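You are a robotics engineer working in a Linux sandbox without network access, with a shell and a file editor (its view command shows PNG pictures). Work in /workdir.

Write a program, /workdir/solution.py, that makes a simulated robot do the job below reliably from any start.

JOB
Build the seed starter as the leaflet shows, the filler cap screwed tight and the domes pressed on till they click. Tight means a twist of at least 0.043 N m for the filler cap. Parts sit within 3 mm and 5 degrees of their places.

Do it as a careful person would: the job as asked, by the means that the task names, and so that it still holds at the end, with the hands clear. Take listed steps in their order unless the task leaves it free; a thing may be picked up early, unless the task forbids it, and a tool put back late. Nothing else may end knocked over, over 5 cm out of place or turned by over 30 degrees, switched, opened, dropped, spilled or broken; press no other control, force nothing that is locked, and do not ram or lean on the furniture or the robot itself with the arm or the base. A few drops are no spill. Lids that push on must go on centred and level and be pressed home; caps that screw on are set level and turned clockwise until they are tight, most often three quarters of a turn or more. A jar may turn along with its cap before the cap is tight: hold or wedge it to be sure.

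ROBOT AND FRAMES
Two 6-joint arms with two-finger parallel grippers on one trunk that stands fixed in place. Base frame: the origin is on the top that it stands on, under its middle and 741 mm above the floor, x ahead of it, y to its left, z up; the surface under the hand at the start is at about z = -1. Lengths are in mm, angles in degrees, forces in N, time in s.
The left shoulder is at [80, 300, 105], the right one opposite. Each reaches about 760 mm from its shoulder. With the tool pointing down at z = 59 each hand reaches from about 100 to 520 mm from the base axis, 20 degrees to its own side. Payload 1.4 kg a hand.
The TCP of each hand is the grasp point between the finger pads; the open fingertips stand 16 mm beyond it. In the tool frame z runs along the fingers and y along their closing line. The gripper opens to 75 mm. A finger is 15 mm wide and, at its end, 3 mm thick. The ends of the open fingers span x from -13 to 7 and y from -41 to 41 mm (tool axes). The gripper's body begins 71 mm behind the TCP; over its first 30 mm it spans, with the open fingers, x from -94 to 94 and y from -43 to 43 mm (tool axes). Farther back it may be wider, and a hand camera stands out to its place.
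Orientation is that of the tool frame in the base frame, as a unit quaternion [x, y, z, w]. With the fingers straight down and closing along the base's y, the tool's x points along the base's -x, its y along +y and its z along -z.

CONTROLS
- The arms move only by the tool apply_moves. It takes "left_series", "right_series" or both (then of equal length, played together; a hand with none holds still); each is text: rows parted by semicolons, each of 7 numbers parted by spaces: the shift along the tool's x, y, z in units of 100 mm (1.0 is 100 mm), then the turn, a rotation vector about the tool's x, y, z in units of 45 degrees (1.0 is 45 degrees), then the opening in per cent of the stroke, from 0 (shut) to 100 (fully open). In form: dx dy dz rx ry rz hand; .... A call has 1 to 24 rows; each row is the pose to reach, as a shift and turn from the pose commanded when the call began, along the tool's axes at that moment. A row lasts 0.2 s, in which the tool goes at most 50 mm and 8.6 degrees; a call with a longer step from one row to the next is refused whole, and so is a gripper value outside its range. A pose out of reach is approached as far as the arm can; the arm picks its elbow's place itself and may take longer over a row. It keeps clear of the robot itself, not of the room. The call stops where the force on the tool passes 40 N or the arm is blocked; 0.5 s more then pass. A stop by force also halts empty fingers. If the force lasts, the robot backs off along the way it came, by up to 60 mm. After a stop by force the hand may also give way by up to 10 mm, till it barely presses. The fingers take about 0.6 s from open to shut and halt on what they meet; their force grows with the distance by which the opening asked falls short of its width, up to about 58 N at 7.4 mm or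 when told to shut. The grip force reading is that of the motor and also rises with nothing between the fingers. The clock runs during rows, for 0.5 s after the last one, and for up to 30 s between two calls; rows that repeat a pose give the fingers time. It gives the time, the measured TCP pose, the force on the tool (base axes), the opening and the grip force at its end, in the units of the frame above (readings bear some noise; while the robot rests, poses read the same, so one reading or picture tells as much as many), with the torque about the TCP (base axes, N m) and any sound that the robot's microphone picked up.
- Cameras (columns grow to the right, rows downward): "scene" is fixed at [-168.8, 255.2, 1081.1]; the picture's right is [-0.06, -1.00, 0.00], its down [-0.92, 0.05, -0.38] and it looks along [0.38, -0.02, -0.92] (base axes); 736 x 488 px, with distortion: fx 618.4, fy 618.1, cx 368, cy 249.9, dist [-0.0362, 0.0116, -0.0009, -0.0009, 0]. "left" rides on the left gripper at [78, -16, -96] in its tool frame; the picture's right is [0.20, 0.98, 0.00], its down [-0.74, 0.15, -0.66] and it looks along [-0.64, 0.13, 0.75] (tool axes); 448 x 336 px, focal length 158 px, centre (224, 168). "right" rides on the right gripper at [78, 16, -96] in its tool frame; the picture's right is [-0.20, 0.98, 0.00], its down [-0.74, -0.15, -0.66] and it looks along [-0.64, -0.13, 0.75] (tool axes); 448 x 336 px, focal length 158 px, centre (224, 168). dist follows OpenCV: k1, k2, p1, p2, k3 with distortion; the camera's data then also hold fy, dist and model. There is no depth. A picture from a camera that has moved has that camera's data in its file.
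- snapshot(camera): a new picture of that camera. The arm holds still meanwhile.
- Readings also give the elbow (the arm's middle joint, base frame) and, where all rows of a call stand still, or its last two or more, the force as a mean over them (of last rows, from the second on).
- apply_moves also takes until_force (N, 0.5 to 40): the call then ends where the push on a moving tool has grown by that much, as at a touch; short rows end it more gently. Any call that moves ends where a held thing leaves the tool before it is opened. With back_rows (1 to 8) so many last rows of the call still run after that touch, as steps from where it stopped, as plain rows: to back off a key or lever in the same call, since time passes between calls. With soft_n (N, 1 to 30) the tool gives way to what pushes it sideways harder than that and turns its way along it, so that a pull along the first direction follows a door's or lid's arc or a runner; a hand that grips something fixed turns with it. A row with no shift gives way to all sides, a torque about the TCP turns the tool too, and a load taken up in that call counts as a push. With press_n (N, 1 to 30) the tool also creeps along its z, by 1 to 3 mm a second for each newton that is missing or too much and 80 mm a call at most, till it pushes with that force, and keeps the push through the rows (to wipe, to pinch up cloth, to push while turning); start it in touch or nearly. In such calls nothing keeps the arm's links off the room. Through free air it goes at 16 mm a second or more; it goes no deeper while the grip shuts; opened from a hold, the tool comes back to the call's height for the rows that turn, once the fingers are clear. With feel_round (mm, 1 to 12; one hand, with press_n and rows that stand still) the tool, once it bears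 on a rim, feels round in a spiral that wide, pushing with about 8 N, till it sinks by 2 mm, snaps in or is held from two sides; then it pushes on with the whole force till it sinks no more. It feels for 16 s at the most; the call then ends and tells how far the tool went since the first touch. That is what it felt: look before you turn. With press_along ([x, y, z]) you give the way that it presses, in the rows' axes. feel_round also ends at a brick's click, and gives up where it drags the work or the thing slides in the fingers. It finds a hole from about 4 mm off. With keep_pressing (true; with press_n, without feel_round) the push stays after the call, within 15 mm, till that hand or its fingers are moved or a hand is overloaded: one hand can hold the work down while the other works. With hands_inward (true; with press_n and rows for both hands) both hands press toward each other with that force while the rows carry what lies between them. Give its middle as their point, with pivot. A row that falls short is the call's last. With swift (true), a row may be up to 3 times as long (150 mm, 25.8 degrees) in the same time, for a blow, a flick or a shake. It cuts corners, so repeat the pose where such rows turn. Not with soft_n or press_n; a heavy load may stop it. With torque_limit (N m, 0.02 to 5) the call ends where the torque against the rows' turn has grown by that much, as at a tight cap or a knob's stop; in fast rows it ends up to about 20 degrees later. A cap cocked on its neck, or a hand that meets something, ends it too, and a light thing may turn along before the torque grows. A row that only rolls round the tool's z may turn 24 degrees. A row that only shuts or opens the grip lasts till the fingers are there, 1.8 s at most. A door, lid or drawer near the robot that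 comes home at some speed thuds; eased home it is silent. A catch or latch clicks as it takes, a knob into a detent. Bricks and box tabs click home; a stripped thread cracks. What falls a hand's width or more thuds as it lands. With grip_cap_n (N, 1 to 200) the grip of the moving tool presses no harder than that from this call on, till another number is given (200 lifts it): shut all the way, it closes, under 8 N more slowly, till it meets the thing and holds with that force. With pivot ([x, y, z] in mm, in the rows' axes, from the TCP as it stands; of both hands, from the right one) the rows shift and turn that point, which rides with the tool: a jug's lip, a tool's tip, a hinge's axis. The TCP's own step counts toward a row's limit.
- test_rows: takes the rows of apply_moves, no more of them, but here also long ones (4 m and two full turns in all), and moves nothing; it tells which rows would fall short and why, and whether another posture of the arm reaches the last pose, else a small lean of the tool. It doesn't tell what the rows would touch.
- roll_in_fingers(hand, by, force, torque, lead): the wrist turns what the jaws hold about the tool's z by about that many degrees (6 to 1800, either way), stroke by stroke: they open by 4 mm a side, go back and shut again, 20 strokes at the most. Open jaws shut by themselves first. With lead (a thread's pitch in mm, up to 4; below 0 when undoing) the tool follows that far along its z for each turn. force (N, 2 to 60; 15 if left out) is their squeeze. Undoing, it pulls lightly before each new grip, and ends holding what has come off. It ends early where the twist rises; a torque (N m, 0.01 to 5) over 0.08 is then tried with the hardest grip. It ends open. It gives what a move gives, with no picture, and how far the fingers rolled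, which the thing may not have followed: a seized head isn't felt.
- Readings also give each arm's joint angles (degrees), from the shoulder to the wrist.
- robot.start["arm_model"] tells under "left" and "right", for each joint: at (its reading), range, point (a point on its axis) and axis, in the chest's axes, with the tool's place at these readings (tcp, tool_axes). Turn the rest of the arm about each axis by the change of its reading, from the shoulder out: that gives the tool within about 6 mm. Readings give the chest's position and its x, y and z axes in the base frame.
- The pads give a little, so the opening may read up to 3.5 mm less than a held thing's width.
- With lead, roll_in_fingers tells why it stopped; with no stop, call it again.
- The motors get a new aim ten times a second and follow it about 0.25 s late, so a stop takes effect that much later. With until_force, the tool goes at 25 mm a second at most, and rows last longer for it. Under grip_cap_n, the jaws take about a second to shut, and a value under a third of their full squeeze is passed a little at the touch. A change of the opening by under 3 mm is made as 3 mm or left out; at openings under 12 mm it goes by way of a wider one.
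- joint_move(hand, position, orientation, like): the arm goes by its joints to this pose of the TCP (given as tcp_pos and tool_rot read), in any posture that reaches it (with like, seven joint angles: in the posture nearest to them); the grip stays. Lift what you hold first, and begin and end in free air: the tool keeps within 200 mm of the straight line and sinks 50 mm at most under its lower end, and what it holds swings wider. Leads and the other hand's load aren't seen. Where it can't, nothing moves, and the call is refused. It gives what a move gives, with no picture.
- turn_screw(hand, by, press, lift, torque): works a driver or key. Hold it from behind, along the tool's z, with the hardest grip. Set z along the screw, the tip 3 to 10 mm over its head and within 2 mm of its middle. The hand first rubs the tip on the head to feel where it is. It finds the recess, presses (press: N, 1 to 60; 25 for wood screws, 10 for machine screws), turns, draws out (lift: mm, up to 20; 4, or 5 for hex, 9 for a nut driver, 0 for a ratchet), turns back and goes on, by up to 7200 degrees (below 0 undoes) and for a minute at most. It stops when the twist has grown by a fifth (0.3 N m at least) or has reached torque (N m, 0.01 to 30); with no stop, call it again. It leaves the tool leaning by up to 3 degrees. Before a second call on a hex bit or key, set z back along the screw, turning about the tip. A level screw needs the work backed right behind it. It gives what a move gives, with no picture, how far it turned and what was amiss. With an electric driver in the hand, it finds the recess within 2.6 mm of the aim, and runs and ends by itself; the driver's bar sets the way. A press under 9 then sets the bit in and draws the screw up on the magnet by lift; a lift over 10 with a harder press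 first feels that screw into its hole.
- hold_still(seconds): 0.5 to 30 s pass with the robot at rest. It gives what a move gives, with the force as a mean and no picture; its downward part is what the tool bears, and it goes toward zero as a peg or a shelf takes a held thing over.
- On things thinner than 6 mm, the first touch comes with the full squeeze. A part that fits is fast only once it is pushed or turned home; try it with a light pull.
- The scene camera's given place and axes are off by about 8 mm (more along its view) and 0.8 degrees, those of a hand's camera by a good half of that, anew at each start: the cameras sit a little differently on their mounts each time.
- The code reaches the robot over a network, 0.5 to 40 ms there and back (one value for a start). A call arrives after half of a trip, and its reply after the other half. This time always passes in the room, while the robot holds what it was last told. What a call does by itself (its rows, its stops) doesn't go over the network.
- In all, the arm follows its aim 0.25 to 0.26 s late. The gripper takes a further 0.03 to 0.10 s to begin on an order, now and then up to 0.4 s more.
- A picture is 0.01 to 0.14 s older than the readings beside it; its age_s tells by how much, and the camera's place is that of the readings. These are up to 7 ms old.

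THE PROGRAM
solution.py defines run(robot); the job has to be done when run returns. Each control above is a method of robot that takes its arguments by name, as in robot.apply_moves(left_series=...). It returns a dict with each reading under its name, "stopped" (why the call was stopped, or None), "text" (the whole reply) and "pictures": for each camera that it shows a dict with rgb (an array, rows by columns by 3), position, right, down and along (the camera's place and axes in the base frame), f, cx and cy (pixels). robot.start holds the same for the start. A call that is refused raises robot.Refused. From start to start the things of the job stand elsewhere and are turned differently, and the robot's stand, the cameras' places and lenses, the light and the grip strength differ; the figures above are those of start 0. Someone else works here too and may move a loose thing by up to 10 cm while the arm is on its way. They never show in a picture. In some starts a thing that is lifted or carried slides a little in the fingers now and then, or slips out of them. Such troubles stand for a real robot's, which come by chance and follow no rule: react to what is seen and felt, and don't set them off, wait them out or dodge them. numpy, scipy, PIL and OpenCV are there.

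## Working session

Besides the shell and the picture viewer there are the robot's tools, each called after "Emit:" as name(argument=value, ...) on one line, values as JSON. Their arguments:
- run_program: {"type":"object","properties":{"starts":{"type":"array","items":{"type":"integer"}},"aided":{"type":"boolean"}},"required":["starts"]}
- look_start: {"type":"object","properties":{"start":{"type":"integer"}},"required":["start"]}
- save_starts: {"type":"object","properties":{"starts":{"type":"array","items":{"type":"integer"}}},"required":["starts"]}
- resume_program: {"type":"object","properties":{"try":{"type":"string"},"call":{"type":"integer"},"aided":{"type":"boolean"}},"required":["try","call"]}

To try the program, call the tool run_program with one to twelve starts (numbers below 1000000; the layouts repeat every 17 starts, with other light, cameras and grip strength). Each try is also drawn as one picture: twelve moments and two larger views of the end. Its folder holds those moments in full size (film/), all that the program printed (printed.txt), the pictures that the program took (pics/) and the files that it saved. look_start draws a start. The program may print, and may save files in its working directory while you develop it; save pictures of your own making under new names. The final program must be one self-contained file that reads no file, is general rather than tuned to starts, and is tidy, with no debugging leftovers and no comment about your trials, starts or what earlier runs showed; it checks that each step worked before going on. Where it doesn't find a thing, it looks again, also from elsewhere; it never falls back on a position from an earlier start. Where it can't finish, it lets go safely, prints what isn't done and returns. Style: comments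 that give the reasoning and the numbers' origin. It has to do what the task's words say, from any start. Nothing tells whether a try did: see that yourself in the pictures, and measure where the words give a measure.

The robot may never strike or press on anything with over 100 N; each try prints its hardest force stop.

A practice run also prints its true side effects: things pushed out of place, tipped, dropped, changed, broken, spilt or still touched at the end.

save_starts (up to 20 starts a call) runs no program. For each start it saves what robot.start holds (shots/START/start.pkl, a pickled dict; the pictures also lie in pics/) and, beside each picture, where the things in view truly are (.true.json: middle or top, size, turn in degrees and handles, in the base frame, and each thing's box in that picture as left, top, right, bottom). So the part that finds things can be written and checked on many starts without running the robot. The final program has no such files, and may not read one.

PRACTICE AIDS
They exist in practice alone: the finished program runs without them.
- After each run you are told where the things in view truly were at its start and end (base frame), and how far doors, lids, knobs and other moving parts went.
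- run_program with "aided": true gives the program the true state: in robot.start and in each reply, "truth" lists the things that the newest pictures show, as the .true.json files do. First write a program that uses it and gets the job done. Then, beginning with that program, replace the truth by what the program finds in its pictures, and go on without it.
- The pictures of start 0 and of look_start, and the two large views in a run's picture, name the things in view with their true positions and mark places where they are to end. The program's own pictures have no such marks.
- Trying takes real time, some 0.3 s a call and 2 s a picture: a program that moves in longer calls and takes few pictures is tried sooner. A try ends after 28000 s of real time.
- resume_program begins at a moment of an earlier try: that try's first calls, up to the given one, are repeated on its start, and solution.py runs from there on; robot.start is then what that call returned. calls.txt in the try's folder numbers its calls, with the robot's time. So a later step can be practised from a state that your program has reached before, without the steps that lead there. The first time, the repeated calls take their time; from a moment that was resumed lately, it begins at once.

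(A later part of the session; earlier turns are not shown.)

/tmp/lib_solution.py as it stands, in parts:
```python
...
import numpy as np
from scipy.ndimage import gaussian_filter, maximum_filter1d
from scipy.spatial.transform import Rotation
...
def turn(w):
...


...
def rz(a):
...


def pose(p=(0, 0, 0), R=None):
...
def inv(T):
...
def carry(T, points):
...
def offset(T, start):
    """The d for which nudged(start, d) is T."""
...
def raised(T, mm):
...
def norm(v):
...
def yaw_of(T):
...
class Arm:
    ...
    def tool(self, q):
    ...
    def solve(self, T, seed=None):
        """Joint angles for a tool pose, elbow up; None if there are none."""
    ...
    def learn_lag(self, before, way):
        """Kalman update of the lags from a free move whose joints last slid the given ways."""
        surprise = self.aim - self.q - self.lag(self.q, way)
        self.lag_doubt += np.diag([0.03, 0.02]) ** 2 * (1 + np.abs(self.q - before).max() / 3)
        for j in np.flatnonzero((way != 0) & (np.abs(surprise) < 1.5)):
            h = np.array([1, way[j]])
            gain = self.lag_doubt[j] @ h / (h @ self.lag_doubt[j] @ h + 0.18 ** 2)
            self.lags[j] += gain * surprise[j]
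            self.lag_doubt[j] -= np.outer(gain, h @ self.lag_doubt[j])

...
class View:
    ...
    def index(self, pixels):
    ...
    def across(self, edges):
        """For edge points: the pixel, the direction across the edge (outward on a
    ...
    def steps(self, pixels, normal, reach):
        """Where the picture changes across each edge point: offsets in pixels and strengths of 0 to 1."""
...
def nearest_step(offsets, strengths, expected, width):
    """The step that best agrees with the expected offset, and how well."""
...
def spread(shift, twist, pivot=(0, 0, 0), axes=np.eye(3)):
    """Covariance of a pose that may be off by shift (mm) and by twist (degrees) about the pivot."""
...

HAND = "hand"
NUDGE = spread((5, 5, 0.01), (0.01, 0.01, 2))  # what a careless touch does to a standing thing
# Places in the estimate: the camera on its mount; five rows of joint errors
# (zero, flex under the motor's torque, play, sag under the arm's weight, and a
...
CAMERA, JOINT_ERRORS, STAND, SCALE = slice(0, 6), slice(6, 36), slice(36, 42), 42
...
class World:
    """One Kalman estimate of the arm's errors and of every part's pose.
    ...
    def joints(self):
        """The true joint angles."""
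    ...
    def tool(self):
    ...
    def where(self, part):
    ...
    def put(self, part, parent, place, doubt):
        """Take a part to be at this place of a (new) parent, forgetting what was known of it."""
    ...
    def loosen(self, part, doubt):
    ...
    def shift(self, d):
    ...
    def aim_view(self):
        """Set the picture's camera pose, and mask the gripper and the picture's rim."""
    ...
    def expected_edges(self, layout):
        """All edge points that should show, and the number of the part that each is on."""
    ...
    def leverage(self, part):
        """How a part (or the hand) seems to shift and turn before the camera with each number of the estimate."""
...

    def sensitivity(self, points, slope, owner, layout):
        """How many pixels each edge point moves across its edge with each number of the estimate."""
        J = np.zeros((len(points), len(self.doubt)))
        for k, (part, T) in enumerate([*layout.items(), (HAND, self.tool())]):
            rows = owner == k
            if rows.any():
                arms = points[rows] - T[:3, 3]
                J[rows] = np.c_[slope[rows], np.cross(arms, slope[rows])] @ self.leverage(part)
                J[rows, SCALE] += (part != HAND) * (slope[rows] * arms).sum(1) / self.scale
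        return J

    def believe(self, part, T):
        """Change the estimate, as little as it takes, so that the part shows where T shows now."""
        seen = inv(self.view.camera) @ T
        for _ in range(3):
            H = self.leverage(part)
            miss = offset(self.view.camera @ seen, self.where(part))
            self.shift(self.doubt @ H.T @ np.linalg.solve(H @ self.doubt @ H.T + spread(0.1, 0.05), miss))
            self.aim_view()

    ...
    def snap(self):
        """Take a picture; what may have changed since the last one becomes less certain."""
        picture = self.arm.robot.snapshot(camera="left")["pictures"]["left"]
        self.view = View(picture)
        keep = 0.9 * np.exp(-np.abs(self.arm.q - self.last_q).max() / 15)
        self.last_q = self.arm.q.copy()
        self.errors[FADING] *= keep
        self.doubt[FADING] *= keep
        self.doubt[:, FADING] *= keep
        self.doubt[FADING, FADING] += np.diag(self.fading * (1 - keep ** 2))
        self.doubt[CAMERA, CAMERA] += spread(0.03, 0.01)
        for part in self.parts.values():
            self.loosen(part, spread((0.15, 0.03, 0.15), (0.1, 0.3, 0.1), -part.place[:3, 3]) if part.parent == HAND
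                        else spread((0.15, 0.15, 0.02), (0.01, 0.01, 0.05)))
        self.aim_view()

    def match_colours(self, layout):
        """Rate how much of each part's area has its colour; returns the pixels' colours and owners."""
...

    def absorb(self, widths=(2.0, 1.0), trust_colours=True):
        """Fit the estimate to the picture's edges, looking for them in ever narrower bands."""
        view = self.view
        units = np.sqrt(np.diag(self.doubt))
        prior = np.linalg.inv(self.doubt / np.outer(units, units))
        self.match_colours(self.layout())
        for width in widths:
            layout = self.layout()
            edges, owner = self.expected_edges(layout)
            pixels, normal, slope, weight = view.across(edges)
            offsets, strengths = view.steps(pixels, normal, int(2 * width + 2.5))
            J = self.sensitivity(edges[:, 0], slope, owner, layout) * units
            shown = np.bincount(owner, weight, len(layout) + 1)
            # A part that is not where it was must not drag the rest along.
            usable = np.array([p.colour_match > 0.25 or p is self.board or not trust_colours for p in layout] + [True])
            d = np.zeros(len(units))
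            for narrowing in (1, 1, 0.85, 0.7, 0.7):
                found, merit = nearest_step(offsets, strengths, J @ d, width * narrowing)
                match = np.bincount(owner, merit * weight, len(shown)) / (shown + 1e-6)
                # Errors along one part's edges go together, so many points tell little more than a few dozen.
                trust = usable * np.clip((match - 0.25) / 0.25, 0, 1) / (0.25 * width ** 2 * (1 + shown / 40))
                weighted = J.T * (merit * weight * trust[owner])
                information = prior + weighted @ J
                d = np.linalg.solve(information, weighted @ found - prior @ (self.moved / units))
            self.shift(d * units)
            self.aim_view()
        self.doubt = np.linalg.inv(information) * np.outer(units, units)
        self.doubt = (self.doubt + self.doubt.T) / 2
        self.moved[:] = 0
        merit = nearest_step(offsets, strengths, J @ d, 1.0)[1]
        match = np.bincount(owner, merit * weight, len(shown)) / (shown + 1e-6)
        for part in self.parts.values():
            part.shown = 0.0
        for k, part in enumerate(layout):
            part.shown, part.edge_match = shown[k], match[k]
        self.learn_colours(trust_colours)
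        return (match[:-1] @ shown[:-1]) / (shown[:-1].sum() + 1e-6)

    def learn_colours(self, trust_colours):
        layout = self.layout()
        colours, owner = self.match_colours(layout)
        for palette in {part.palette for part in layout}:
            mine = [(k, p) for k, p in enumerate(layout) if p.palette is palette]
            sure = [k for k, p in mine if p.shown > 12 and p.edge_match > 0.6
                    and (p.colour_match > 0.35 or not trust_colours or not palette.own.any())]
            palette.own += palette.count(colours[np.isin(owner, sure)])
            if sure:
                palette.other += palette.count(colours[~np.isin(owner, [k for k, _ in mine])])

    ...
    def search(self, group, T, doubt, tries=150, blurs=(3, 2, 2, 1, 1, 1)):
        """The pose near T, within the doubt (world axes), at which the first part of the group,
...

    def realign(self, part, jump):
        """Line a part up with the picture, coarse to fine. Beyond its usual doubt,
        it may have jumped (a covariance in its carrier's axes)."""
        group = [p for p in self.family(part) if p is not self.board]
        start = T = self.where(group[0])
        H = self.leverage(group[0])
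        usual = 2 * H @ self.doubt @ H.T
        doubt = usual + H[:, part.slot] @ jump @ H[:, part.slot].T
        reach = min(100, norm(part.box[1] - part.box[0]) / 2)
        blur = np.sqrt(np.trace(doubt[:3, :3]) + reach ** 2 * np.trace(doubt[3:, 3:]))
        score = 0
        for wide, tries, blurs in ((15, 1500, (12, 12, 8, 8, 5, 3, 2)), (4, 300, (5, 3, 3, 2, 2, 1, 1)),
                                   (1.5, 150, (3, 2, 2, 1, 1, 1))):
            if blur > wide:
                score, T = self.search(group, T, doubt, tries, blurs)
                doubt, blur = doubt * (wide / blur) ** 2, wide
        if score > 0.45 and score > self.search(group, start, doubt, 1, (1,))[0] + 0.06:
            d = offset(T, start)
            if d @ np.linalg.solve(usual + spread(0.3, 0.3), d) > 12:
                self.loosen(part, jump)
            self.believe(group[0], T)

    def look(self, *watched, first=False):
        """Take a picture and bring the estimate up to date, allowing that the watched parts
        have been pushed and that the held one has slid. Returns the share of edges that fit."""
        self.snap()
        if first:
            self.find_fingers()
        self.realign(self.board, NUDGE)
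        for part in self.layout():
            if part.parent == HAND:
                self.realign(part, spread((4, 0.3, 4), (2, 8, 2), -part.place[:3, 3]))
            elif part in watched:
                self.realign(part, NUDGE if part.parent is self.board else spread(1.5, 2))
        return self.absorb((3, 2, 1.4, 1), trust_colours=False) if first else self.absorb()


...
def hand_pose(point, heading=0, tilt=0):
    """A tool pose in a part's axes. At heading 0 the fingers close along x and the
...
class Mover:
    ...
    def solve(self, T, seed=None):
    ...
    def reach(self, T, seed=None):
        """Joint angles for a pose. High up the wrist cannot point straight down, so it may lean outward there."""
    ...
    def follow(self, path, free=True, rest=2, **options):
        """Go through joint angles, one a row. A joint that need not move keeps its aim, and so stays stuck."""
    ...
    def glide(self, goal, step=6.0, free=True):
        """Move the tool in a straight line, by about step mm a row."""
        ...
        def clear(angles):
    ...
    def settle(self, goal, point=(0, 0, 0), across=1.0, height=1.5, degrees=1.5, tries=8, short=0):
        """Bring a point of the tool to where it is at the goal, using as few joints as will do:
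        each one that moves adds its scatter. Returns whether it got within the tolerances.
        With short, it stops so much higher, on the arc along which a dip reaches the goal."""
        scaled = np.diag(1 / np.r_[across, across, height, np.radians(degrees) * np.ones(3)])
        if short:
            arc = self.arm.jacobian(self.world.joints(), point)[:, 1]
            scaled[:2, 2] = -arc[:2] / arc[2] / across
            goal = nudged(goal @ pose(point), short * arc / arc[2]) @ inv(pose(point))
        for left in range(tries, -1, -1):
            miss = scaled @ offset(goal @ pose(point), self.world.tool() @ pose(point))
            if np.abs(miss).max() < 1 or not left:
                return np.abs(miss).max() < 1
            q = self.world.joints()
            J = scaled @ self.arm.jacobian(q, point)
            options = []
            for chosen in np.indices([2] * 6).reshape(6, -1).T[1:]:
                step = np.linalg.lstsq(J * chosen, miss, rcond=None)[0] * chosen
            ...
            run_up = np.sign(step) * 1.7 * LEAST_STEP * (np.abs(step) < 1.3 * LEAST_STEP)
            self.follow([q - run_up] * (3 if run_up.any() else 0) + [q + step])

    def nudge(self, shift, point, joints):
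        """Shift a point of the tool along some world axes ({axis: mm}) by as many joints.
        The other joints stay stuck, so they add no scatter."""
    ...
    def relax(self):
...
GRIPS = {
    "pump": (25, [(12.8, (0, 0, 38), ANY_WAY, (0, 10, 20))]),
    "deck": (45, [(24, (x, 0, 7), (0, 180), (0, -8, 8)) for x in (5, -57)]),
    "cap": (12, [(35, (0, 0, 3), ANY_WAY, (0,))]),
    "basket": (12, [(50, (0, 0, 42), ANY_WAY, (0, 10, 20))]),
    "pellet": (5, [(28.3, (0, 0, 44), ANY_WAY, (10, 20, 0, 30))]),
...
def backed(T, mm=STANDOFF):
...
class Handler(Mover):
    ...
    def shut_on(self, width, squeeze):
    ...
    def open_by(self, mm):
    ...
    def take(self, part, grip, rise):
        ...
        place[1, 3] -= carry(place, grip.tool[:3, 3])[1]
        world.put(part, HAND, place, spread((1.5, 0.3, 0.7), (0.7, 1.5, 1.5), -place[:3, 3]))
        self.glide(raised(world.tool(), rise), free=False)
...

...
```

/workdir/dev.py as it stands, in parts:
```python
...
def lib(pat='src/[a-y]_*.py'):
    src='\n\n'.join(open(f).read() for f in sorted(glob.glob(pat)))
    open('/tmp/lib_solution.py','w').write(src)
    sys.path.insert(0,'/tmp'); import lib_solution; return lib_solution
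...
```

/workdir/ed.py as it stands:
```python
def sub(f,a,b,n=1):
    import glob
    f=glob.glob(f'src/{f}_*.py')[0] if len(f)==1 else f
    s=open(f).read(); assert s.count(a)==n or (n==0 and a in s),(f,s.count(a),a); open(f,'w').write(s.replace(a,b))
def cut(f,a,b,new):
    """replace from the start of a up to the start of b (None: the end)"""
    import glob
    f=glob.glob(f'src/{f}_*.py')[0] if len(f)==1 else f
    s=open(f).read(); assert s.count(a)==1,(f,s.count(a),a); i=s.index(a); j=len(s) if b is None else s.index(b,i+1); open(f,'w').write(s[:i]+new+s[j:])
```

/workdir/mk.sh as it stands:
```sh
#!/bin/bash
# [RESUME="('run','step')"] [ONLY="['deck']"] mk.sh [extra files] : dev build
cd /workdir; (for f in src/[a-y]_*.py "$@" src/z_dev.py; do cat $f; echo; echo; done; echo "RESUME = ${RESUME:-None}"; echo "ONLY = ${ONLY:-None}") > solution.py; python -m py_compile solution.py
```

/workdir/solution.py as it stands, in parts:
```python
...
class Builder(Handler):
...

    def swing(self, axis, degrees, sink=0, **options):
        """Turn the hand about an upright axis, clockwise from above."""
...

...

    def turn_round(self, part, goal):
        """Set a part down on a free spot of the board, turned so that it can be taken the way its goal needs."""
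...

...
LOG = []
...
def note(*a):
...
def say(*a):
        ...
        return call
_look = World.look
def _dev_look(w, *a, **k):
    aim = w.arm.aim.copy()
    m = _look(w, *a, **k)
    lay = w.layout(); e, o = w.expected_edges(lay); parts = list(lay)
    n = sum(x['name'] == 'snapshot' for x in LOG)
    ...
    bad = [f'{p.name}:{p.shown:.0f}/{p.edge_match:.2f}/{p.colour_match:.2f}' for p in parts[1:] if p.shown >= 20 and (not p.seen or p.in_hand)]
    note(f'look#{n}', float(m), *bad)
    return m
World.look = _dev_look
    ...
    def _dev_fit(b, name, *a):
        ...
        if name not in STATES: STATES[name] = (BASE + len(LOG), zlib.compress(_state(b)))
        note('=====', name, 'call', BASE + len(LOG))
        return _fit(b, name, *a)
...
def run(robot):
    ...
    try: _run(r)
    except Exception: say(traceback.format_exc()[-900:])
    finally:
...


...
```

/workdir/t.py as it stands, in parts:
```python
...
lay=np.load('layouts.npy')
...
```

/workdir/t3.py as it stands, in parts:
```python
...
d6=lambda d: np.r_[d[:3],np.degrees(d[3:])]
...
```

View /workdir/v/a.png

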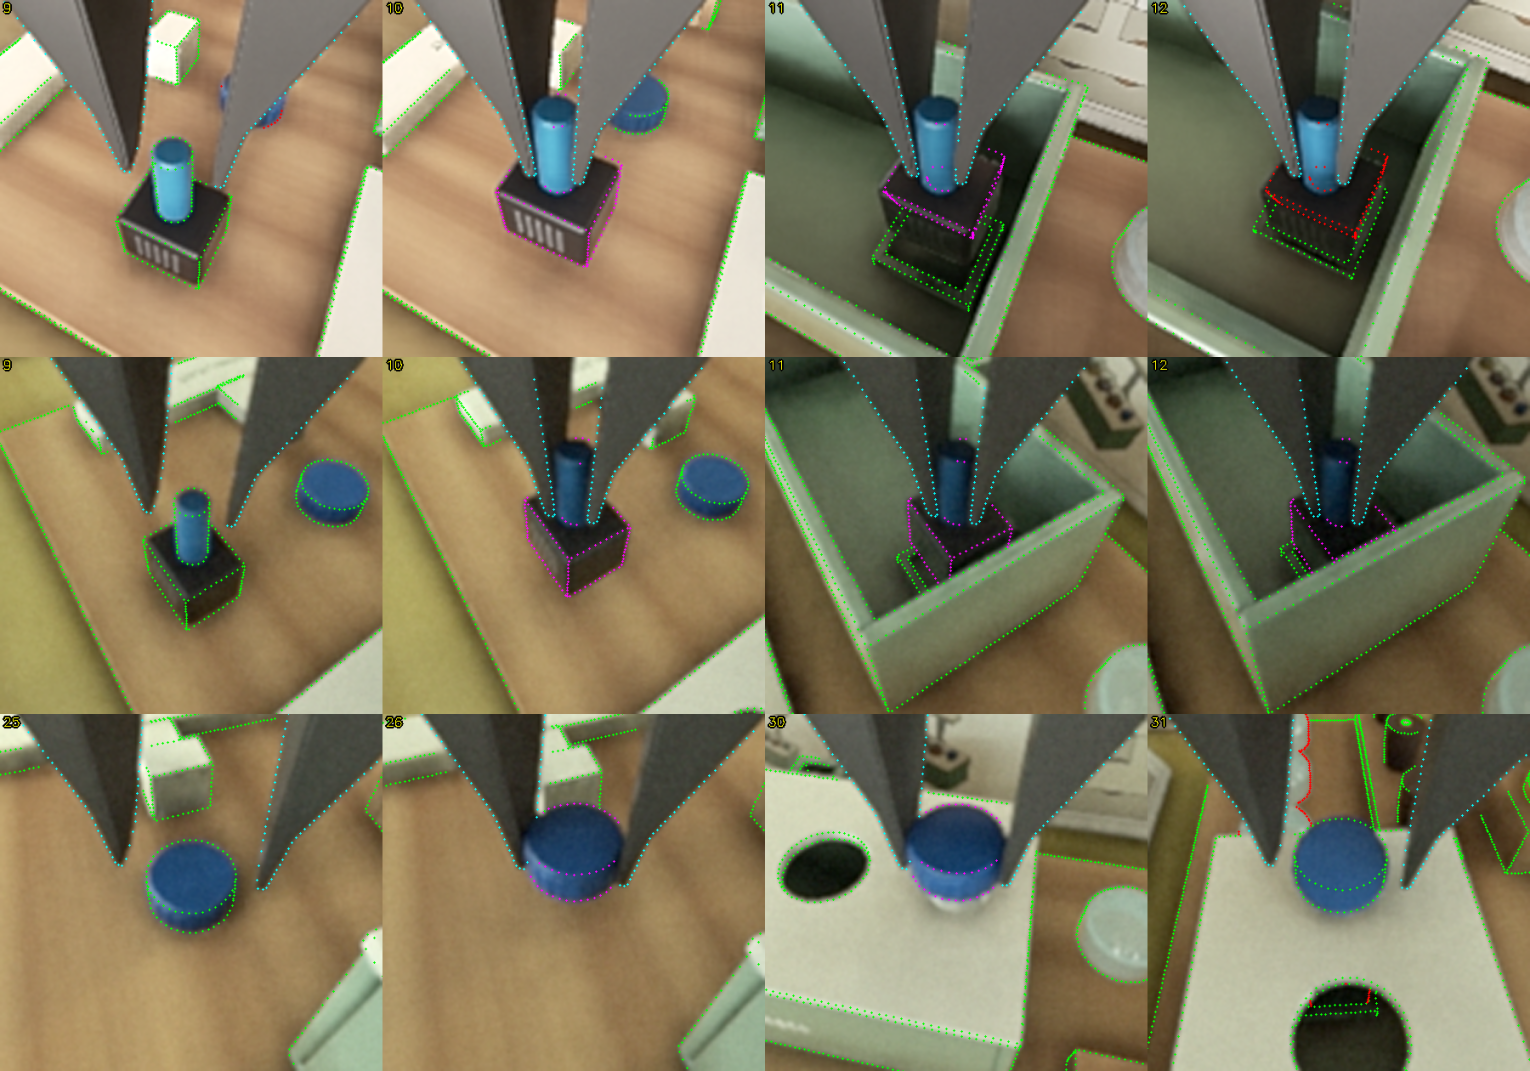

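```bash
cd /workdir && python - <<'E'
from ed import *
sub('a','from scipy.ndimage','from scipy.linalg import block_diag\nfrom scipy.ndimage')
cut('d','    def sensitivity(','    def believe(','''    def sensitivity(self, points, slope, owner, layout):
        """How many pixels each edge point moves across its edge with each number of the estimate, and
        with each part seeming stretched along its axes, as bevels, glare and blur make it seem."""
        J, stretch = np.zeros((len(points), len(self.doubt))), np.zeros((len(points), len(layout), 3))
        for k, (part, T) in enumerate([*layout.items(), (HAND, self.tool())]):
            rows = owner == k
            if not rows.any():
                continue
            arms = points[rows] - T[:3, 3]
            J[rows] = np.c_[slope[rows], np.cross(arms, slope[rows])] @ self.leverage(part)
            if part != HAND:
                J[rows, SCALE] += (slope[rows] * arms).sum(1) / self.scale
                outward = 2 * (arms @ T[:3, :3] / self.scale - part.box.mean(0)) / (part.box[1] - part.box[0])
                stretch[rows, k] = slope[rows] @ T[:3, :3] * outward * SHAPE_DOUBT
        return J, stretch.reshape(len(points), -1)

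''')
cut('d','    def absorb(','    def learn_colours(','''    def absorb(self, widths=(2.0, 1.0), trust_colours=True):
        """Fit the estimate to the picture's edges, looking for them in ever narrower bands."""
        view, layout, n = self.view, self.layout(), len(self.doubt)
        units = np.sqrt(np.diag(self.doubt))
        prior = block_diag(np.linalg.inv(self.doubt / np.outer(units, units)), np.eye(3 * len(layout)))
        self.match_colours(layout)
        for width in widths:
            layout = self.layout()
            edges, owner = self.expected_edges(layout)
            pixels, normal, slope, weight = view.across(edges)
            offsets, strengths = view.steps(pixels, normal, int(2 * width + 2.5))
            J, stretch = self.sensitivity(edges[:, 0], slope, owner, layout)
            J = np.c_[J * units, stretch]
            shown = np.bincount(owner, weight, len(layout) + 1)
            # A part that is not where it was must not drag the rest along.
            usable = np.array([p.colour_match > 0.25 or p is self.board or not trust_colours for p in layout] + [True])
            d = np.zeros(len(prior))
            for narrowing in (1, 1, 0.85, 0.7, 0.7):
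                found, merit = nearest_step(offsets, strengths, J @ d, width * narrowing)
                match = np.bincount(owner, merit * weight, len(shown)) / (shown + 1e-6)
                # Errors along one part's edges go together, so many points tell little more than a few dozen.
                trust = usable * np.clip((match - 0.25) / 0.25, 0, 1) / (0.25 * width ** 2 * (1 + shown / 40))
                weighted = J.T * (merit * weight * trust[owner])
                information = prior + weighted @ J
                d = np.linalg.solve(information, weighted @ found - prior[:, :n] @ (self.moved / units))
            self.shift(d[:n] * units)
            self.aim_view()
        self.doubt = np.linalg.inv(information)[:n, :n] * np.outer(units, units)
        self.doubt = (self.doubt + self.doubt.T) / 2
        self.moved[:] = 0
        merit = nearest_step(offsets, strengths, J @ d, 1.0)[1]
        match = np.bincount(owner, merit * weight, len(shown)) / (shown + 1e-6)
        for part in self.parts.values():
            part.shown = 0.0
        for k, part in enumerate(layout):
            part.shown, part.edge_match = shown[k], match[k]
        self.learn_colours(trust_colours)
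        return (match[:-1] @ shown[:-1]) / (shown[:-1].sum() + 1e-6)

''')
sub('d','''HAND = "hand"
''','''HAND = "hand"
SHAPE_DOUBT = 0.8  # mm; so a small part's seeming size tells next to nothing of its distance
''')
sub('d','spread((0.15, 0.03, 0.15), (0.1, 0.3, 0.1), -part.place[:3, 3])','spread((0.08, 0.03, 0.15), (0.03, 0.1, 0.05), -part.place[:3, 3])')
sub('d','''    def realign(self, part, jump):
        """Line a part up with the picture, coarse to fine. Beyond its usual doubt,
        it may have jumped (a covariance in its carrier's axes)."""''','''    def realign(self, part, jump, proof=0.06):
        """Line a part up with the picture, coarse to fine. Beyond its usual doubt, it may have
        jumped (a covariance in its carrier's axes), if that raises the score by at least proof."""''')
sub('d','''        if score > 0.45 and score > self.search(group, start, doubt, 1, (1,))[0] + 0.06:
''','''        if part is not self.board and (part.in_hand or score > self.search(group, start, doubt, 1, (1,))[0] + proof): note('realign', part.name, float(self.search(group, start, doubt, 1, (1,))[0]), float(score), d6(offset(T, start)))  # dev
        if score > 0.45 and score > self.search(group, start, doubt, 1, (1,))[0] + proof:
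''')
sub('d','''                self.realign(part, spread((4, 0.3, 4), (2, 8, 2), -part.place[:3, 3]))
''','''                # Its weight or a push slides it up or down, or swings it about the line between the pads.
                slide = spread((0, 0, 4), 0, axes=self.tool()[:3, :3].T)
                self.realign(part, slide + spread((0.7, 0.2, 0.2), (0.3, 3, 0.5), -part.place[:3, 3]), 0.2)
''')
sub('f','spread((1.5, 0.3, 0.7), (0.7, 1.5, 1.5), -place[:3, 3])','spread((1.2, 0.3, 0.5), (0.3, 0.4, 1.5), -place[:3, 3])')
sub('c','(np.abs(surprise) < 1.5)','(np.abs(surprise) < 0.9)')
sub('e','''            self.follow([q - run_up] * (3 if run_up.any() else 0) + [q + step])
''','''            self.follow([q - run_up] * (3 if run_up.any() else 0) + [q + step])
            if np.abs(q + step - self.world.joints()).max() > 1.3:
                return False  # something is in the way
''')
cut('g','    def swing(','    def turn_round(','''    def swing(self, cap, hold, degrees, sink=0, **options):
        """Turn the hand about the cap's axis, clockwise from above. hold is the tool's pose on the cap, but for that turn."""
        axis, q, path = self.world.where(cap), self.world.joints(), []
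        now = yaw_of(inv(axis) @ self.world.tool() @ inv(hold))
        for t in np.linspace(0, 1, 2 + int(abs(degrees) / 6))[1:]:
            q = self.reach(axis @ pose(-t * sink * Z, rz(now - t * degrees)) @ hold, q)
            path.append(q)
        self.follow(path, free=False, **options)
        return axis @ pose(R=rz(now - degrees)) @ hold

    def screw(self, cap, deck, seat):
        world = self.world
        width = GRIPS["cap"][1][0][0] * world.scale
        hold = inv(cap.place)
        world.put(cap, deck, raised(seat, 4.4), spread((0.3, 0.3, 1), 0.1))
        for stroke in range(6):
            for k in range(4):
                if self.arm.q[5] > -75:
                    self.swing(cap, hold, 35, 1)
                    note('turn', stroke, self.arm.q[5], (inv(world.tool()) @ world.where(cap))[:3, 3], self.arm.force, self.arm.moment * 100, self.arm.gap)  # dev
            self.relax()
            self.open_by(12)
            world.loosen(cap, spread((0.01, 0.01, 1.5), 0.01))
            self.look()
            hold = hand_pose(16 * Z) @ pose(2 * X)
            goal = self.swing(cap, hold, self.arm.q[5] - 70)
            self.look()
            note('cap', cap.place[:3, 3] / world.scale, yaw_of(world.parts['tank'].place), world.parts['tank'].place[:3, 3])  # dev
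            self.settle(self.swing(cap, hold, 4), across=1.0, height=2, degrees=(1.5, 1.5, 5), tries=5)
            self.shut_on(width, GRIPS["cap"][0])
        self.relax()
        self.open_by(12)
        self.glide(backed(world.tool()), free=False)

''')
sub('z','''    note(f'look#{n}', float(m), *bad)
''','''    tr = LOG[-1]['o'].get('truth'); more = []
    if tr:
        tr = tr['things'] if isinstance(tr, dict) else tr
        def true(p):
            c = carry(lay[p], p.box.mean(0) * w.scale) - w.errors[38] * Z
            if p.kind == 'deck': c[2] -= 3.9
            key = {'lamp': 'head'}.get(p.kind, p.kind)
            t = min((t for t in tr if t['name'].endswith(key) and 'centre' in t), key=lambda t: norm(t['centre'] - c), default=None)
            return t and (c - t['centre'], t)
        ref = true(w.parts['tank']); p = w.parts.get(FOCUS[0])
        if p in lay and true(p):
            e, t = true(p); more = ['| err', e - (ref[0] if ref else 0), 'true', *[int(v) for v in t['centre']], 'tilt', t['tilt'], 'yaw', int(t['yaw'])]
    note(f'look#{n}', float(m), *bad, *more)
''')
sub('z','''_look = World.look
def _dev_look(w, *a, **k):
    aim = w.arm.aim.copy()
    m = _look(w, *a, **k)
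''','''_look, _put, _loosen = World.look, World.put, World.loosen
FOCUS, EVENTS, INSIDE = [None], [], [0]
def _dev_put(w, part, parent, place, doubt):
    if not INSIDE[0] and LOG: EVENTS.append(('put', part.name, getattr(parent, 'name', parent), place.copy(), doubt))
    _put(w, part, parent, place, doubt)
def _dev_loosen(w, part, doubt):
    if not INSIDE[0] and LOG: EVENTS.append(('loosen', part.name, doubt))
    _loosen(w, part, doubt)
World.put, World.loosen = _dev_put, _dev_loosen
def _dev_look(w, *a, **k):
    aim = w.arm.aim.copy(); lost = [n for n, p in w.parts.items() if p.lost]
    INSIDE[0] = 1; m = _look(w, *a, **k); INSIDE[0] = 0
    LOG[-1].update(events=EVENTS[:], watched=[p.name for p in a], kw=k, focus=FOCUS[0], lost=lost); EVENTS.clear()
''')
sub('z',"        note('=====', name,","        FOCUS[0] = name; note('=====', name,")
sub('z',"say(traceback.format_exc()[-900:])","say(' | '.join(l.strip().replace('File \"solution.py\", ', '') for l in traceback.format_exc().split('\\n') if l[:4] != '    ' and '_dev' not in l)[-500:])")
sub('dev.py',"    open('/tmp/lib_solution.py','w').write(src)","    open('/tmp/lib_solution.py','w').write(src+'\\nnote=say=lambda *a: None\\ndef d6(d): return np.r_[d[:3], np.degrees(d[3:])]\\n')")
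E
./mk.sh; python t.py; python t3.py; python dry.py 4
```

```text
013_start4 242.2+-7.1 252.1+-3.3 250.3+-1.6 250.5+-1.2 250.5+-0.9 250.3+-0.8 250.0+-0.7 250.0+-0.7 250.0+-0.7 [ 0.24 -0.25  0.45 -0.33  2.35] [-5.02 -3.25  4.  ] 3.9717213329115695
014_start4 242.2+-7.1 252.1+-3.3 250.5+-1.6 250.6+-1.2 250.5+-0.9 250.2+-0.8 249.8+-0.7 249.0+-0.6 248.8+-0.6 [ 0.04  0.21  0.22 -0.33  2.22] [-5.04 -3.47  4.02] 4.251310585521048
0 [0.83 0.84 0.82 0.82] -0.1 1.4 -0.5
1 [0.87 0.88 0.85 0.84] 1.2 1.6 -0.4
3 [0.82 0.83 0.81 0.82] 0.8 1.5 1.6
4 [0.86 0.83 0.82 0.83] 0.5 1.7 1.4
5 [0.83 0.86 0.83 0.84] 0.1 1.5 1.3
6 [0.75 0.78 0.75 0.73] -0.0 1.6 1.3
8 [0.8  0.77 0.77 0.79] -0.6 1.7 1.9
13 [0.83 0.83 0.82 0.81] 1.6 1.5 -1.2
8 0.9791741957206226 [-0.1  -0.13 -0.    0.    0.03 -0.36] 0.7724870701906583 0.5 [-186.49  -21.41  -71.55]
9 0.9787645589029077 [-0.11 -0.1  -0.01  0.    0.03 -0.55] 0.7440583304699262 0.5 [-186.47  -21.37  -71.46]
10 0.9788616758093213 [-0.6   0.48  0.78  0.06 -0.74  0.13] 0.7528757273410301 0.5 [-185.19  -22.23  -23.99]
11 0.9785360826627755 [-0.65  0.36  1.1  -0.04 -1.03 -0.2 ] 0.7578204483607106 0.5 [ 0.18  1.36 12.92]
12 0.9786363798263562 [-0.69  0.43  1.47 -0.14 -1.33 -0.35] 0.7578618515526402 0.5 [-0.77  1.56 -3.3 ]
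13 0.9786334483609597 [-0.59  0.55  1.49 -0.16 -1.39 -0.32] 0.7406118280993809 0.5 [-0.07  5.58 -9.56]
14 0.9785976053463951 [18.07  0.47 -8.2  -0.44  7.31 -0.8 ] 0.7408670431431945 0.5 [-6.29  8.68 -4.48]
283 calls 0 pics 20 s cpu 20
4 2470 ['40.93', '39.57', '40.23', '40.64', '41.37', '41.20', '41.81', '41.85', '41.94', '38.17', '39.52', '39.97', '41.19', '40.85'] ['[253] turn round 40.85 [ -89.6 -129.4] 10.00 [-31.9 -29.5  19.3]']
```

Emit:
run_program(starts=[4,18], aided=true)

```text
start 4: the program ran to its end; ended at 1021 s after 579 calls; force stops 0; side effects: ss lamp is still touched; picture: runs/019_start4/film.png
truly, at the start (base frame, mm): mini pump middle [256.0, 523.0, 35.0], turned -96.0 degrees; pod deck middle [247.0, 333.0, 19.0], turned -96.0 degrees; yellow pod basket middle [215.0, 152.0, 33.0], turned -96.0 degrees; peat pellet middle [309.0, 142.0, 32.0], turned -96.0 degrees; purple pod basket middle [208.0, 87.0, 33.0], turned -96.0 degrees; peat pellet middle [302.0, 76.0, 32.0], turned -96.0 degrees; orange pod basket middle [201.0, 21.0, 33.0], turned -96.0 degrees; peat pellet middle [295.0, 11.0, 32.0], turned -96.0 degrees; lamp mast middle [453.0, 501.0, 103.0], turned -96.0 degrees; lamp head middle [365.0, 604.0, 17.0], turned 174.0 degrees; filler cap middle [345.0, 513.0, 11.0], turned -96.0 degrees; pod dome middle [403.0, 131.0, 19.0], turned -96.0 degrees; pod dome middle [396.0, 66.0, 19.0], turned -96.0 degrees; pod dome middle [389.0, 1.0, 19.0], turned -96.0 degrees; planter tank middle [400.0, 317.0, 41.0], turned -96.0 degrees; potting board middle [334.0, 324.0, 20.0], turned -96.0 degrees
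truly, at the end (base frame, mm): pod deck middle [425.0, 316.0, 89.0], turned -116.0 degrees; yellow pod basket middle [462.0, 394.0, 73.0], turned -103.0 degrees; peat pellet middle [461.0, 395.0, 78.0], turned -55.0 degrees; purple pod basket middle [436.0, 340.0, 73.0], turned -10.0 degrees; lamp mast middle [482.0, 288.0, 138.0], turned -118.0 degrees; lamp head middle [443.0, 307.0, 230.0], turned -118.0 degrees; filler cap middle [384.0, 231.0, 101.0], turned 64.0 degrees; pod dome middle [461.0, 395.0, 110.0], turned -177.0 degrees; pod dome middle [435.0, 341.0, 110.0], turned 49.0 degrees; guest tray leaflet middle [541.0, -252.0, 127.0], turned -96.0 degrees; linen napkin middle [298.0, -196.0, 11.0], its own corners [[321.0, -185.0, -5.0], [327.0, -283.0, -3.0], [348.0, -280.0, 15.0], [325.0, -66.0, -5.0]], 28% lying open; seed starter leaflet middle [609.0, 291.0, 127.0], turned -99.0 degrees; planter tank middle [437.0, 310.0, 44.0], turned -115.0 degrees; potting board middle [334.0, 324.0, 20.0], turned -96.0 degrees
[44] pump True 79.78 0.71 0.92
[64] deck True 541.47 0.83 0.85
[192] cap True 56.11 0.81 0.95
[214] yellow basket True 149.83 0.82 0.91
[234] purple basket True 150.34 0.83 0.98
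[256] orange basket True 150.78 0.84 0.94
[276] pellet 1 True 46.61 0.76 0.70
[296] pellet 2 True 46.80 0.74 0.81
[316] pellet 3 True 46.46 0.72 0.73
[344] dome 1 True 57.71 0.84 0.74
[372] dome 2 True 54.66 0.86 0.82
[401] dome 3 True 56.37 0.84 0.76
[476] mast True 57.42 0.58 0.50
[579] Traceback (most recent call last): | line 1672, in run | line 1575, in run | line 1557, in fit | line 1440, in insert | <run_path>.Trouble: the lamp does not go in | 
579 calls 153 pics 1745 s cpu 92

start 18: the program ran to its end; ended at 748 s after 426 calls; force stops 0; side effects: ss mast is still touched; picture: runs/019_start18/film.png
truly, at the start (base frame, mm): pod deck middle [222.0, 422.0, 23.0], turned -87.0 degrees; yellow pod basket middle [219.0, 241.0, 36.0], turned -87.0 degrees; peat pellet middle [311.0, 245.0, 36.0], turned -87.0 degrees; purple pod basket middle [222.0, 177.0, 36.0], turned -87.0 degrees; peat pellet middle [314.0, 181.0, 36.0], turned -87.0 degrees; orange pod basket middle [225.0, 113.0, 36.0], turned -87.0 degrees; peat pellet middle [317.0, 117.0, 36.0], turned -87.0 degrees; lamp mast middle [397.0, 615.0, 105.0], turned -87.0 degrees; lamp head middle [295.0, 702.0, 21.0], turned -177.0 degrees; filler cap middle [289.0, 610.0, 15.0], turned -87.0 degrees; pod dome middle [404.0, 250.0, 23.0], turned -87.0 degrees; pod dome middle [407.0, 185.0, 23.0], turned -87.0 degrees; pod dome middle [410.0, 121.0, 23.0], turned -87.0 degrees; planter tank middle [373.0, 429.0, 44.0], turned -87.0 degrees; potting board middle [308.0, 426.0, 24.0], turned -87.0 degrees; seed starter leaflet middle [588.0, 374.0, 132.0], turned -87.0 degrees
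truly, at the end (base frame, mm): pod deck middle [362.0, 429.0, 90.0], turned -87.0 degrees; yellow pod basket middle [358.0, 514.0, 74.0], turned -147.0 degrees; peat pellet middle [358.0, 513.0, 79.0], turned -52.0 degrees; purple pod basket middle [361.0, 454.0, 74.0], turned 32.0 degrees; peat pellet middle [360.0, 453.0, 79.0], turned -26.0 degrees; orange pod basket middle [364.0, 393.0, 74.0], turned 2.0 degrees; peat pellet middle [364.0, 393.0, 79.0], turned -20.0 degrees; lamp mast middle [427.0, 431.0, 134.0], turned -86.0 degrees; lamp head middle [295.0, 702.0, 21.0], turned -177.0 degrees; filler cap middle [366.0, 336.0, 101.0], turned 81.0 degrees; pod dome middle [358.0, 514.0, 110.0], turned -146.0 degrees; pod dome middle [361.0, 454.0, 110.0], turned 66.0 degrees; pod dome middle [364.0, 393.0, 110.0], turned 17.0 degrees; planter tank middle [373.0, 429.0, 44.0], turned -87.0 degrees; seed starter leaflet middle [588.0, 374.0, 132.0], turned -87.0 degrees; linen napkin middle [353.0, -94.0, 16.0], its own corners [[374.0, -79.0, -1.0], [395.0, -175.0, 2.0], [415.0, -169.0, 20.0], [359.0, 40.0, -1.0]], 28% lying open
[44] pump True 63.70 0.71 0.78
[66] deck True 504.19 0.79 0.79
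[173] cap True 51.05 0.83 0.99
[194] yellow basket True 137.70 0.79 0.81
[216] purple basket True 136.25 0.76 0.95
[237] orange basket True 137.29 0.79 0.94
[256] pellet 1 True 42.34 0.76 0.66
[276] pellet 2 True 42.29 0.81 0.72
[296] pellet 3 True 42.19 0.71 0.64
[332] dome 1 True 49.31 0.79 0.83
[358] dome 2 True 50.51 0.77 0.88
[383] dome 3 True 51.27 0.73 0.81
[426] mast True 45.16 0.55 0.50
[426] Traceback (most recent call last): | line 1672, in run | line 1575, in run | line 1549, in fit | line 1536, in turn_round | line 1344, in take | line 1187, in travel | line 1103, in reach | <run_path>.Trouble: the pose is out of reach | 
426 calls 117 pics 1137 s cpu 77
```

```bash
cd /workdir && cat > n.sh <<'E'
#!/bin/bash
# n.sh RUN step [grep -v pattern]
awk -v s="===== $2" 'index($0,"=====")&&!index($0,s){p=0} index($0,s){p=1} p' runs/$1/notes.txt | grep -Ev "${3:-zzzz}" | sed -E 's/ +/ /g; s/\[ /[/g; s/ \]/]/g; s/\. / /g; s/\.\]/]/g' | cut -c1-190
E
chmod +x n.sh; ./n.sh 019_start18 cap 'realign'; ./n.sh 019_start18 mast
```

```text
[66] ===== cap call 66
[66] grip 41.77 [-55.9 38.3 77.1 65.4 91 6.8]
[68] look#24 0.82 | err [0.1 1 0.1] true 289 610 15 tilt 0 yaw -87
[70] look#25 0.80 | err [-0.1 0.9 0.1] true 289 610 15 tilt 0 yaw -87
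[70] settle True 0 [0.5 0.1 -1 0 -0.2 -0] -> [0.5 0.1 -1 0 -0.2 -0]
[71] settle True 0 [0.2 0.7 0.3 0.2 0.1 0.1] -> [0.2 0.7 0.3 0.2 0.1 0.1]
[74] look#26 0.80 cap:37/0.77/0.95 | err [-0.7 0.4 -0.2] true 288 608 41 tilt 0 yaw -87
[74] in hand [1.2 -0.6 -0.4 0 -0.3 -0.1] 33.60
[76] look#27 0.81 cap:37/0.83/0.95 | err [-0.5 -0.4 0.8] true 364 336 132 tilt 1 yaw -148
[78] look#28 0.80 cap:36/0.86/0.97 | err [-0.1 0.4 0.2] true 367 336 121 tilt 4 yaw -148
[83] settle True 5 [-0.8 1 -9 0 0.2 0.1] -> [0.1 0.2 -8.9 0.2 0.6 3.5]
[84] look#29 0.79 cap:36/0.90/0.97 | err [-0 0.3 0] true 366 337 121 tilt 4 yaw -151
[84] settle True 0 [-0 0.3 -8.9 0.3 0.3 3.3] -> [-0 0.3 -8.9 0.3 0.3 3.3]
[86] look#30 0.81 cap:35/0.93/0.95 | err [0.4 -0.1 -0.1] true 366 337 106 tilt 1 yaw -151
[86] probe -6.32 [-1.6 -0.2 0.4]
[87] lowered -8.07 [-1 -1.1 4.5]
[88] turn 0 -35.30 [-0.9 1.6 18.6] [3.3 0.2 0.7] [11 -7 7] 33.60
[89] turn 0 -68.57 [-0.1 1.1 18.3] [4.3 0.9 0.7] [14 -15 5] 33.60
[90] turn 0 -103.99 [0.3 0.6 17.9] [5.5 -0.3 1.4] [-7 -2 6] 33.60
[93] look#31 0.75 | err [0.3 0.9 1.1] true 365 336 104 tilt 0 yaw 104
[96] look#32 0.77 | err [0.1 0.4 0.3] true 365 336 104 tilt 0 yaw 104
[96] cap [94.5 -0.2 23.9] -0.08 [0.1 -0.3 0.2]
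[99] settle True 2 [1.3 -0.1 1.1 -0.1 -0.1 -0.1] -> [-0 -0.7 -0.8 0.1 0.4 -0.7]
[101] turn 1 23.21 [-2.2 0.1 16.5] [-3.7 0.4 -0.2] [8 -3 9] 33.00
[102] turn 1 -7.18 [-1.5 1 16.8] [6.2 0 2.9] [5 18 4] 33.00
[103] turn 1 -38.11 [-0.8 0.3 16.4] [3 0.1 3.4] [-2 -3 8] 33.00
[104] turn 1 -70.52 [-1.3 0.1 16] [2.8 0.2 2.1] [2 0 3] 33.00
[107] look#33 0.76 | err [0.1 0.2 0.3] true 365 336 103 tilt 0 yaw -34
[110] look#34 0.78 | err [0.3 -0 -0.1] true 365 336 103 tilt 0 yaw -34
[110] cap [94.8 -0.2 22.4] -0.06 [0 -0.2 0.3]
[113] settle True 2 [2.1 0 1.6 0.3 -0.5 -0.1] -> [-0.9 -0 -1.2 -0.3 0.6 -0.8]
[115] turn 2 22.09 [-1.5 -0.1 16.7] [-3.5 -1.2 -0.7] [23 5 4] 33.30
[116] turn 2 -8.58 [-1.1 0.4 16.4] [2.3 0.5 2.6] [14 0 8] 33.30
[117] turn 2 -39.70 [-0.7 -0.7 16.5] [3.9 -0.5 2] [13 -3 4] 33.30
[118] turn 2 -71.72 [-0.9 -0.7 15.9] [2.6 -1.1 3.1] [2 0 2] 33.30
[121] look#35 0.76 | err [-0.3 0.1 -0.3] true 366 336 102 tilt 0 yaw -173
[124] look#36 0.78 | err [-0 -0.1 -0.5] true 366 336 102 tilt 0 yaw -173
[124] cap [94.9 -0.1 20.9] 0.01 [-0.2 -0.1 0.3]
[128] settle True 3 [1.6 0.1 1.9 0.3 -0.4 -0.1] -> [0.1 -0.3 1 -0.2 0.2 1.8]
[130] turn 3 19.30 [-3 -0.5 15.5] [-5.6 -0.8 0.1] [15 -8 8] 33.00
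[131] turn 3 -10.99 [-2.2 0.1 15.9] [4.9 0.7 1.5] [14 16 7] 33.00
[132] turn 3 -41.00 [-1.2 0.6 15.3] [3.3 -0.9 2.4] [22 -13 12] 33.00
[133] turn 3 -72.79 [-8.7 1.9 15.5] [3.3 2.7 1.8] [-7 -3 22] 33.30
[136] look#37 0.76 | err [0.6 0.6 -0.5] true 365 335 101 tilt 0 yaw 79
[139] look#38 0.77 | err [0.5 0.4 -0.8] true 365 335 101 tilt 0 yaw 79
[139] cap [95.2 -0.2 19.4] 0.00 [-0.3 -0.3 0.3]
[140] settle True 0 [0.8 -0.5 1.6 0.1 -0.2 -0.1] -> [0.8 -0.5 1.6 0.1 -0.2 -0.1]
[142] turn 4 23.17 [-2.6 -0.4 14.3] [-5 -0.9 0.3] [8 -5 35] 33.30
[143] turn 4 -5.81 [-5.4 0.4 14.4] [5.2 0.9 1.3] [7 9 27] 33.60
[144] turn 4 -35.29 [2.5 0.6 14.5] [4.3 -0.9 1.2] [7 -7 23] 33.60
[145] turn 4 -66.01 [-1.5 0.6 14.4] [2.4 0.3 1.3] [1 -10 22] 33.60
[148] look#39 0.76 | err [0.4 0.3 -0.5] true 365 335 101 tilt 0 yaw 79
[151] look#40 0.78 | err [0.3 0.3 -0.5] true 365 335 101 tilt 0 yaw 79
[151] cap [95.2 -0.2 19.7] -0.01 [-0.3 -0.4 0.3]
[155] settle True 3 [2.6 0.5 1.2 0.2 -0.4 -0.1] -> [-0.4 -0.1 0.9 -0.2 0.2 -0.1]
[157] turn 5 22.50 [-7.9 0.2 14.9] [-4.7 -0.5 0] [10 -7 27] 33.30
[158] turn 5 -6.96 [-6.5 0.7 15.3] [4.1 1.6 2.5] [7 9 24] 33.60
[159] turn 5 -36.67 [-7.1 -0.2 15.3] [3.5 1.4 2.4] [9 -1 22] 33.60
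[160] turn 5 -67.29 [-7.3 -0.2 15.3] [3.8 1.2 0.5] [4 -8 25] 33.60
[163] look#41 0.74 | err [-0.2 0.3 -0.3] true 366 335 101 tilt 0 yaw 80
[166] look#42 0.77 | err [-0.1 0.2 -0.6] true 366 335 101 tilt 0 yaw 80
[166] cap [95.2 -0.1 19.6] 0.05 [-0.3 -0.3 0.3]
[168] settle True 1 [2.8 -0.4 2 0.3 -0.7 -0.1] -> [0.3 0.7 -1.6 0.2 0.3 -0.7]
[173] look#43 0.82 | err [0.4 0 -0.7] true 366 335 101 tilt 0 yaw 80
[173] cap True 51.05 0.83 0.99
[383] ===== mast call 383
[383] grip 40.78 [-47.8 32.7 58.8 69.3 71.2 -42.6]
[386] realign mast 0.69 0.78 [9.6 -0.5 -0.7 -0.3 -0.1 0.1]
[386] look#110 0.79 | err [-1.2 0.2 -0.2] true 397 615 105 tilt 0 yaw -87
[388] look#111 0.77 | err [-1.9 0.1 -0.2] true 397 615 105 tilt 0 yaw -87
[388] settle True 0 [0.8 0.7 -2.6 0.1 0.1 -0.6] -> [0.8 0.7 -2.6 0.1 0.1 -0.6]
[392] settle True 3 [1.3 0.1 -0.3 0.4 -0 -0.1] -> [-1.2 -0.8 0.7 0 0.3 0]
[395] realign mast 0.49 0.67 [-1.9 -2.2 -2.1 -1.1 0.9 4]
[395] look#112 0.79 mast:37/0.75/0.50 | err [-0.6 0.2 -0.6] true 394 614 153 tilt 1 yaw -88
[395] in hand [-0.1 0.6 -1 0.2 0.4 -0.9] 18.50
[397] realign mast 0.57 0.67 [-6.8 -0.9 -3.7 -0.5 3.2 0.2]
[397] look#113 0.80 mast:37/0.75/0.50 | err [-0.4 0 -0.2] true 425 432 196 tilt 1 yaw -88
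[399] realign mast 0.62 0.67 [-1.3 0.4 -2.4 0 0.4 -0.6]
[399] look#114 0.78 mast:37/0.77/0.50 | err [-0.5 0.3 -0.3] true 427 432 182 tilt 1 yaw -88
[407] settle False 8 [1 -0.9 -5.7 -0.1 -0.5 -0] -> [-1.5 0 -8.2 0.2 0.7 -0.4]
[408] realign mast 0.60 0.66 [-6.4 -1.1 -1.2 -0.4 1.9 0.4]
[408] look#115 0.79 mast:37/0.78/0.50 | err [-0.1 0.1 0.4] true 427 432 184 tilt 0 yaw -88
[416] settle False 8 [-1.5 -0.5 -8.4 0 0.7 -0.4] -> [-1.3 1.2 -7.4 0.4 0.6 -1.2]
[418] realign mast 0.54 0.58 [3.3 0.6 -3.6 0 -1.9 -0.9]
[418] look#116 0.79 mast:32/0.75/0.50 yellow basket:23/0.56/0.22 | err [-0.2 0.2 -0.3] true 429 433 173 tilt 2 yaw -87
[418] probe -3.30 [-1 -0.6 -0.5]
[420] lowered -42.95 [-5.4 -1.1 15.8]
[421] push 8 -42.49 [0.2 -0.4 12.7]
[422] push 15 -42.83 [-0.9 -0.2 16.9]
[426] look#117 0.79 | err [-0.4 0.2 -24.4] true 427 431 134 tilt 0 yaw -86
[426] mast True 45.16 0.55 0.50
```

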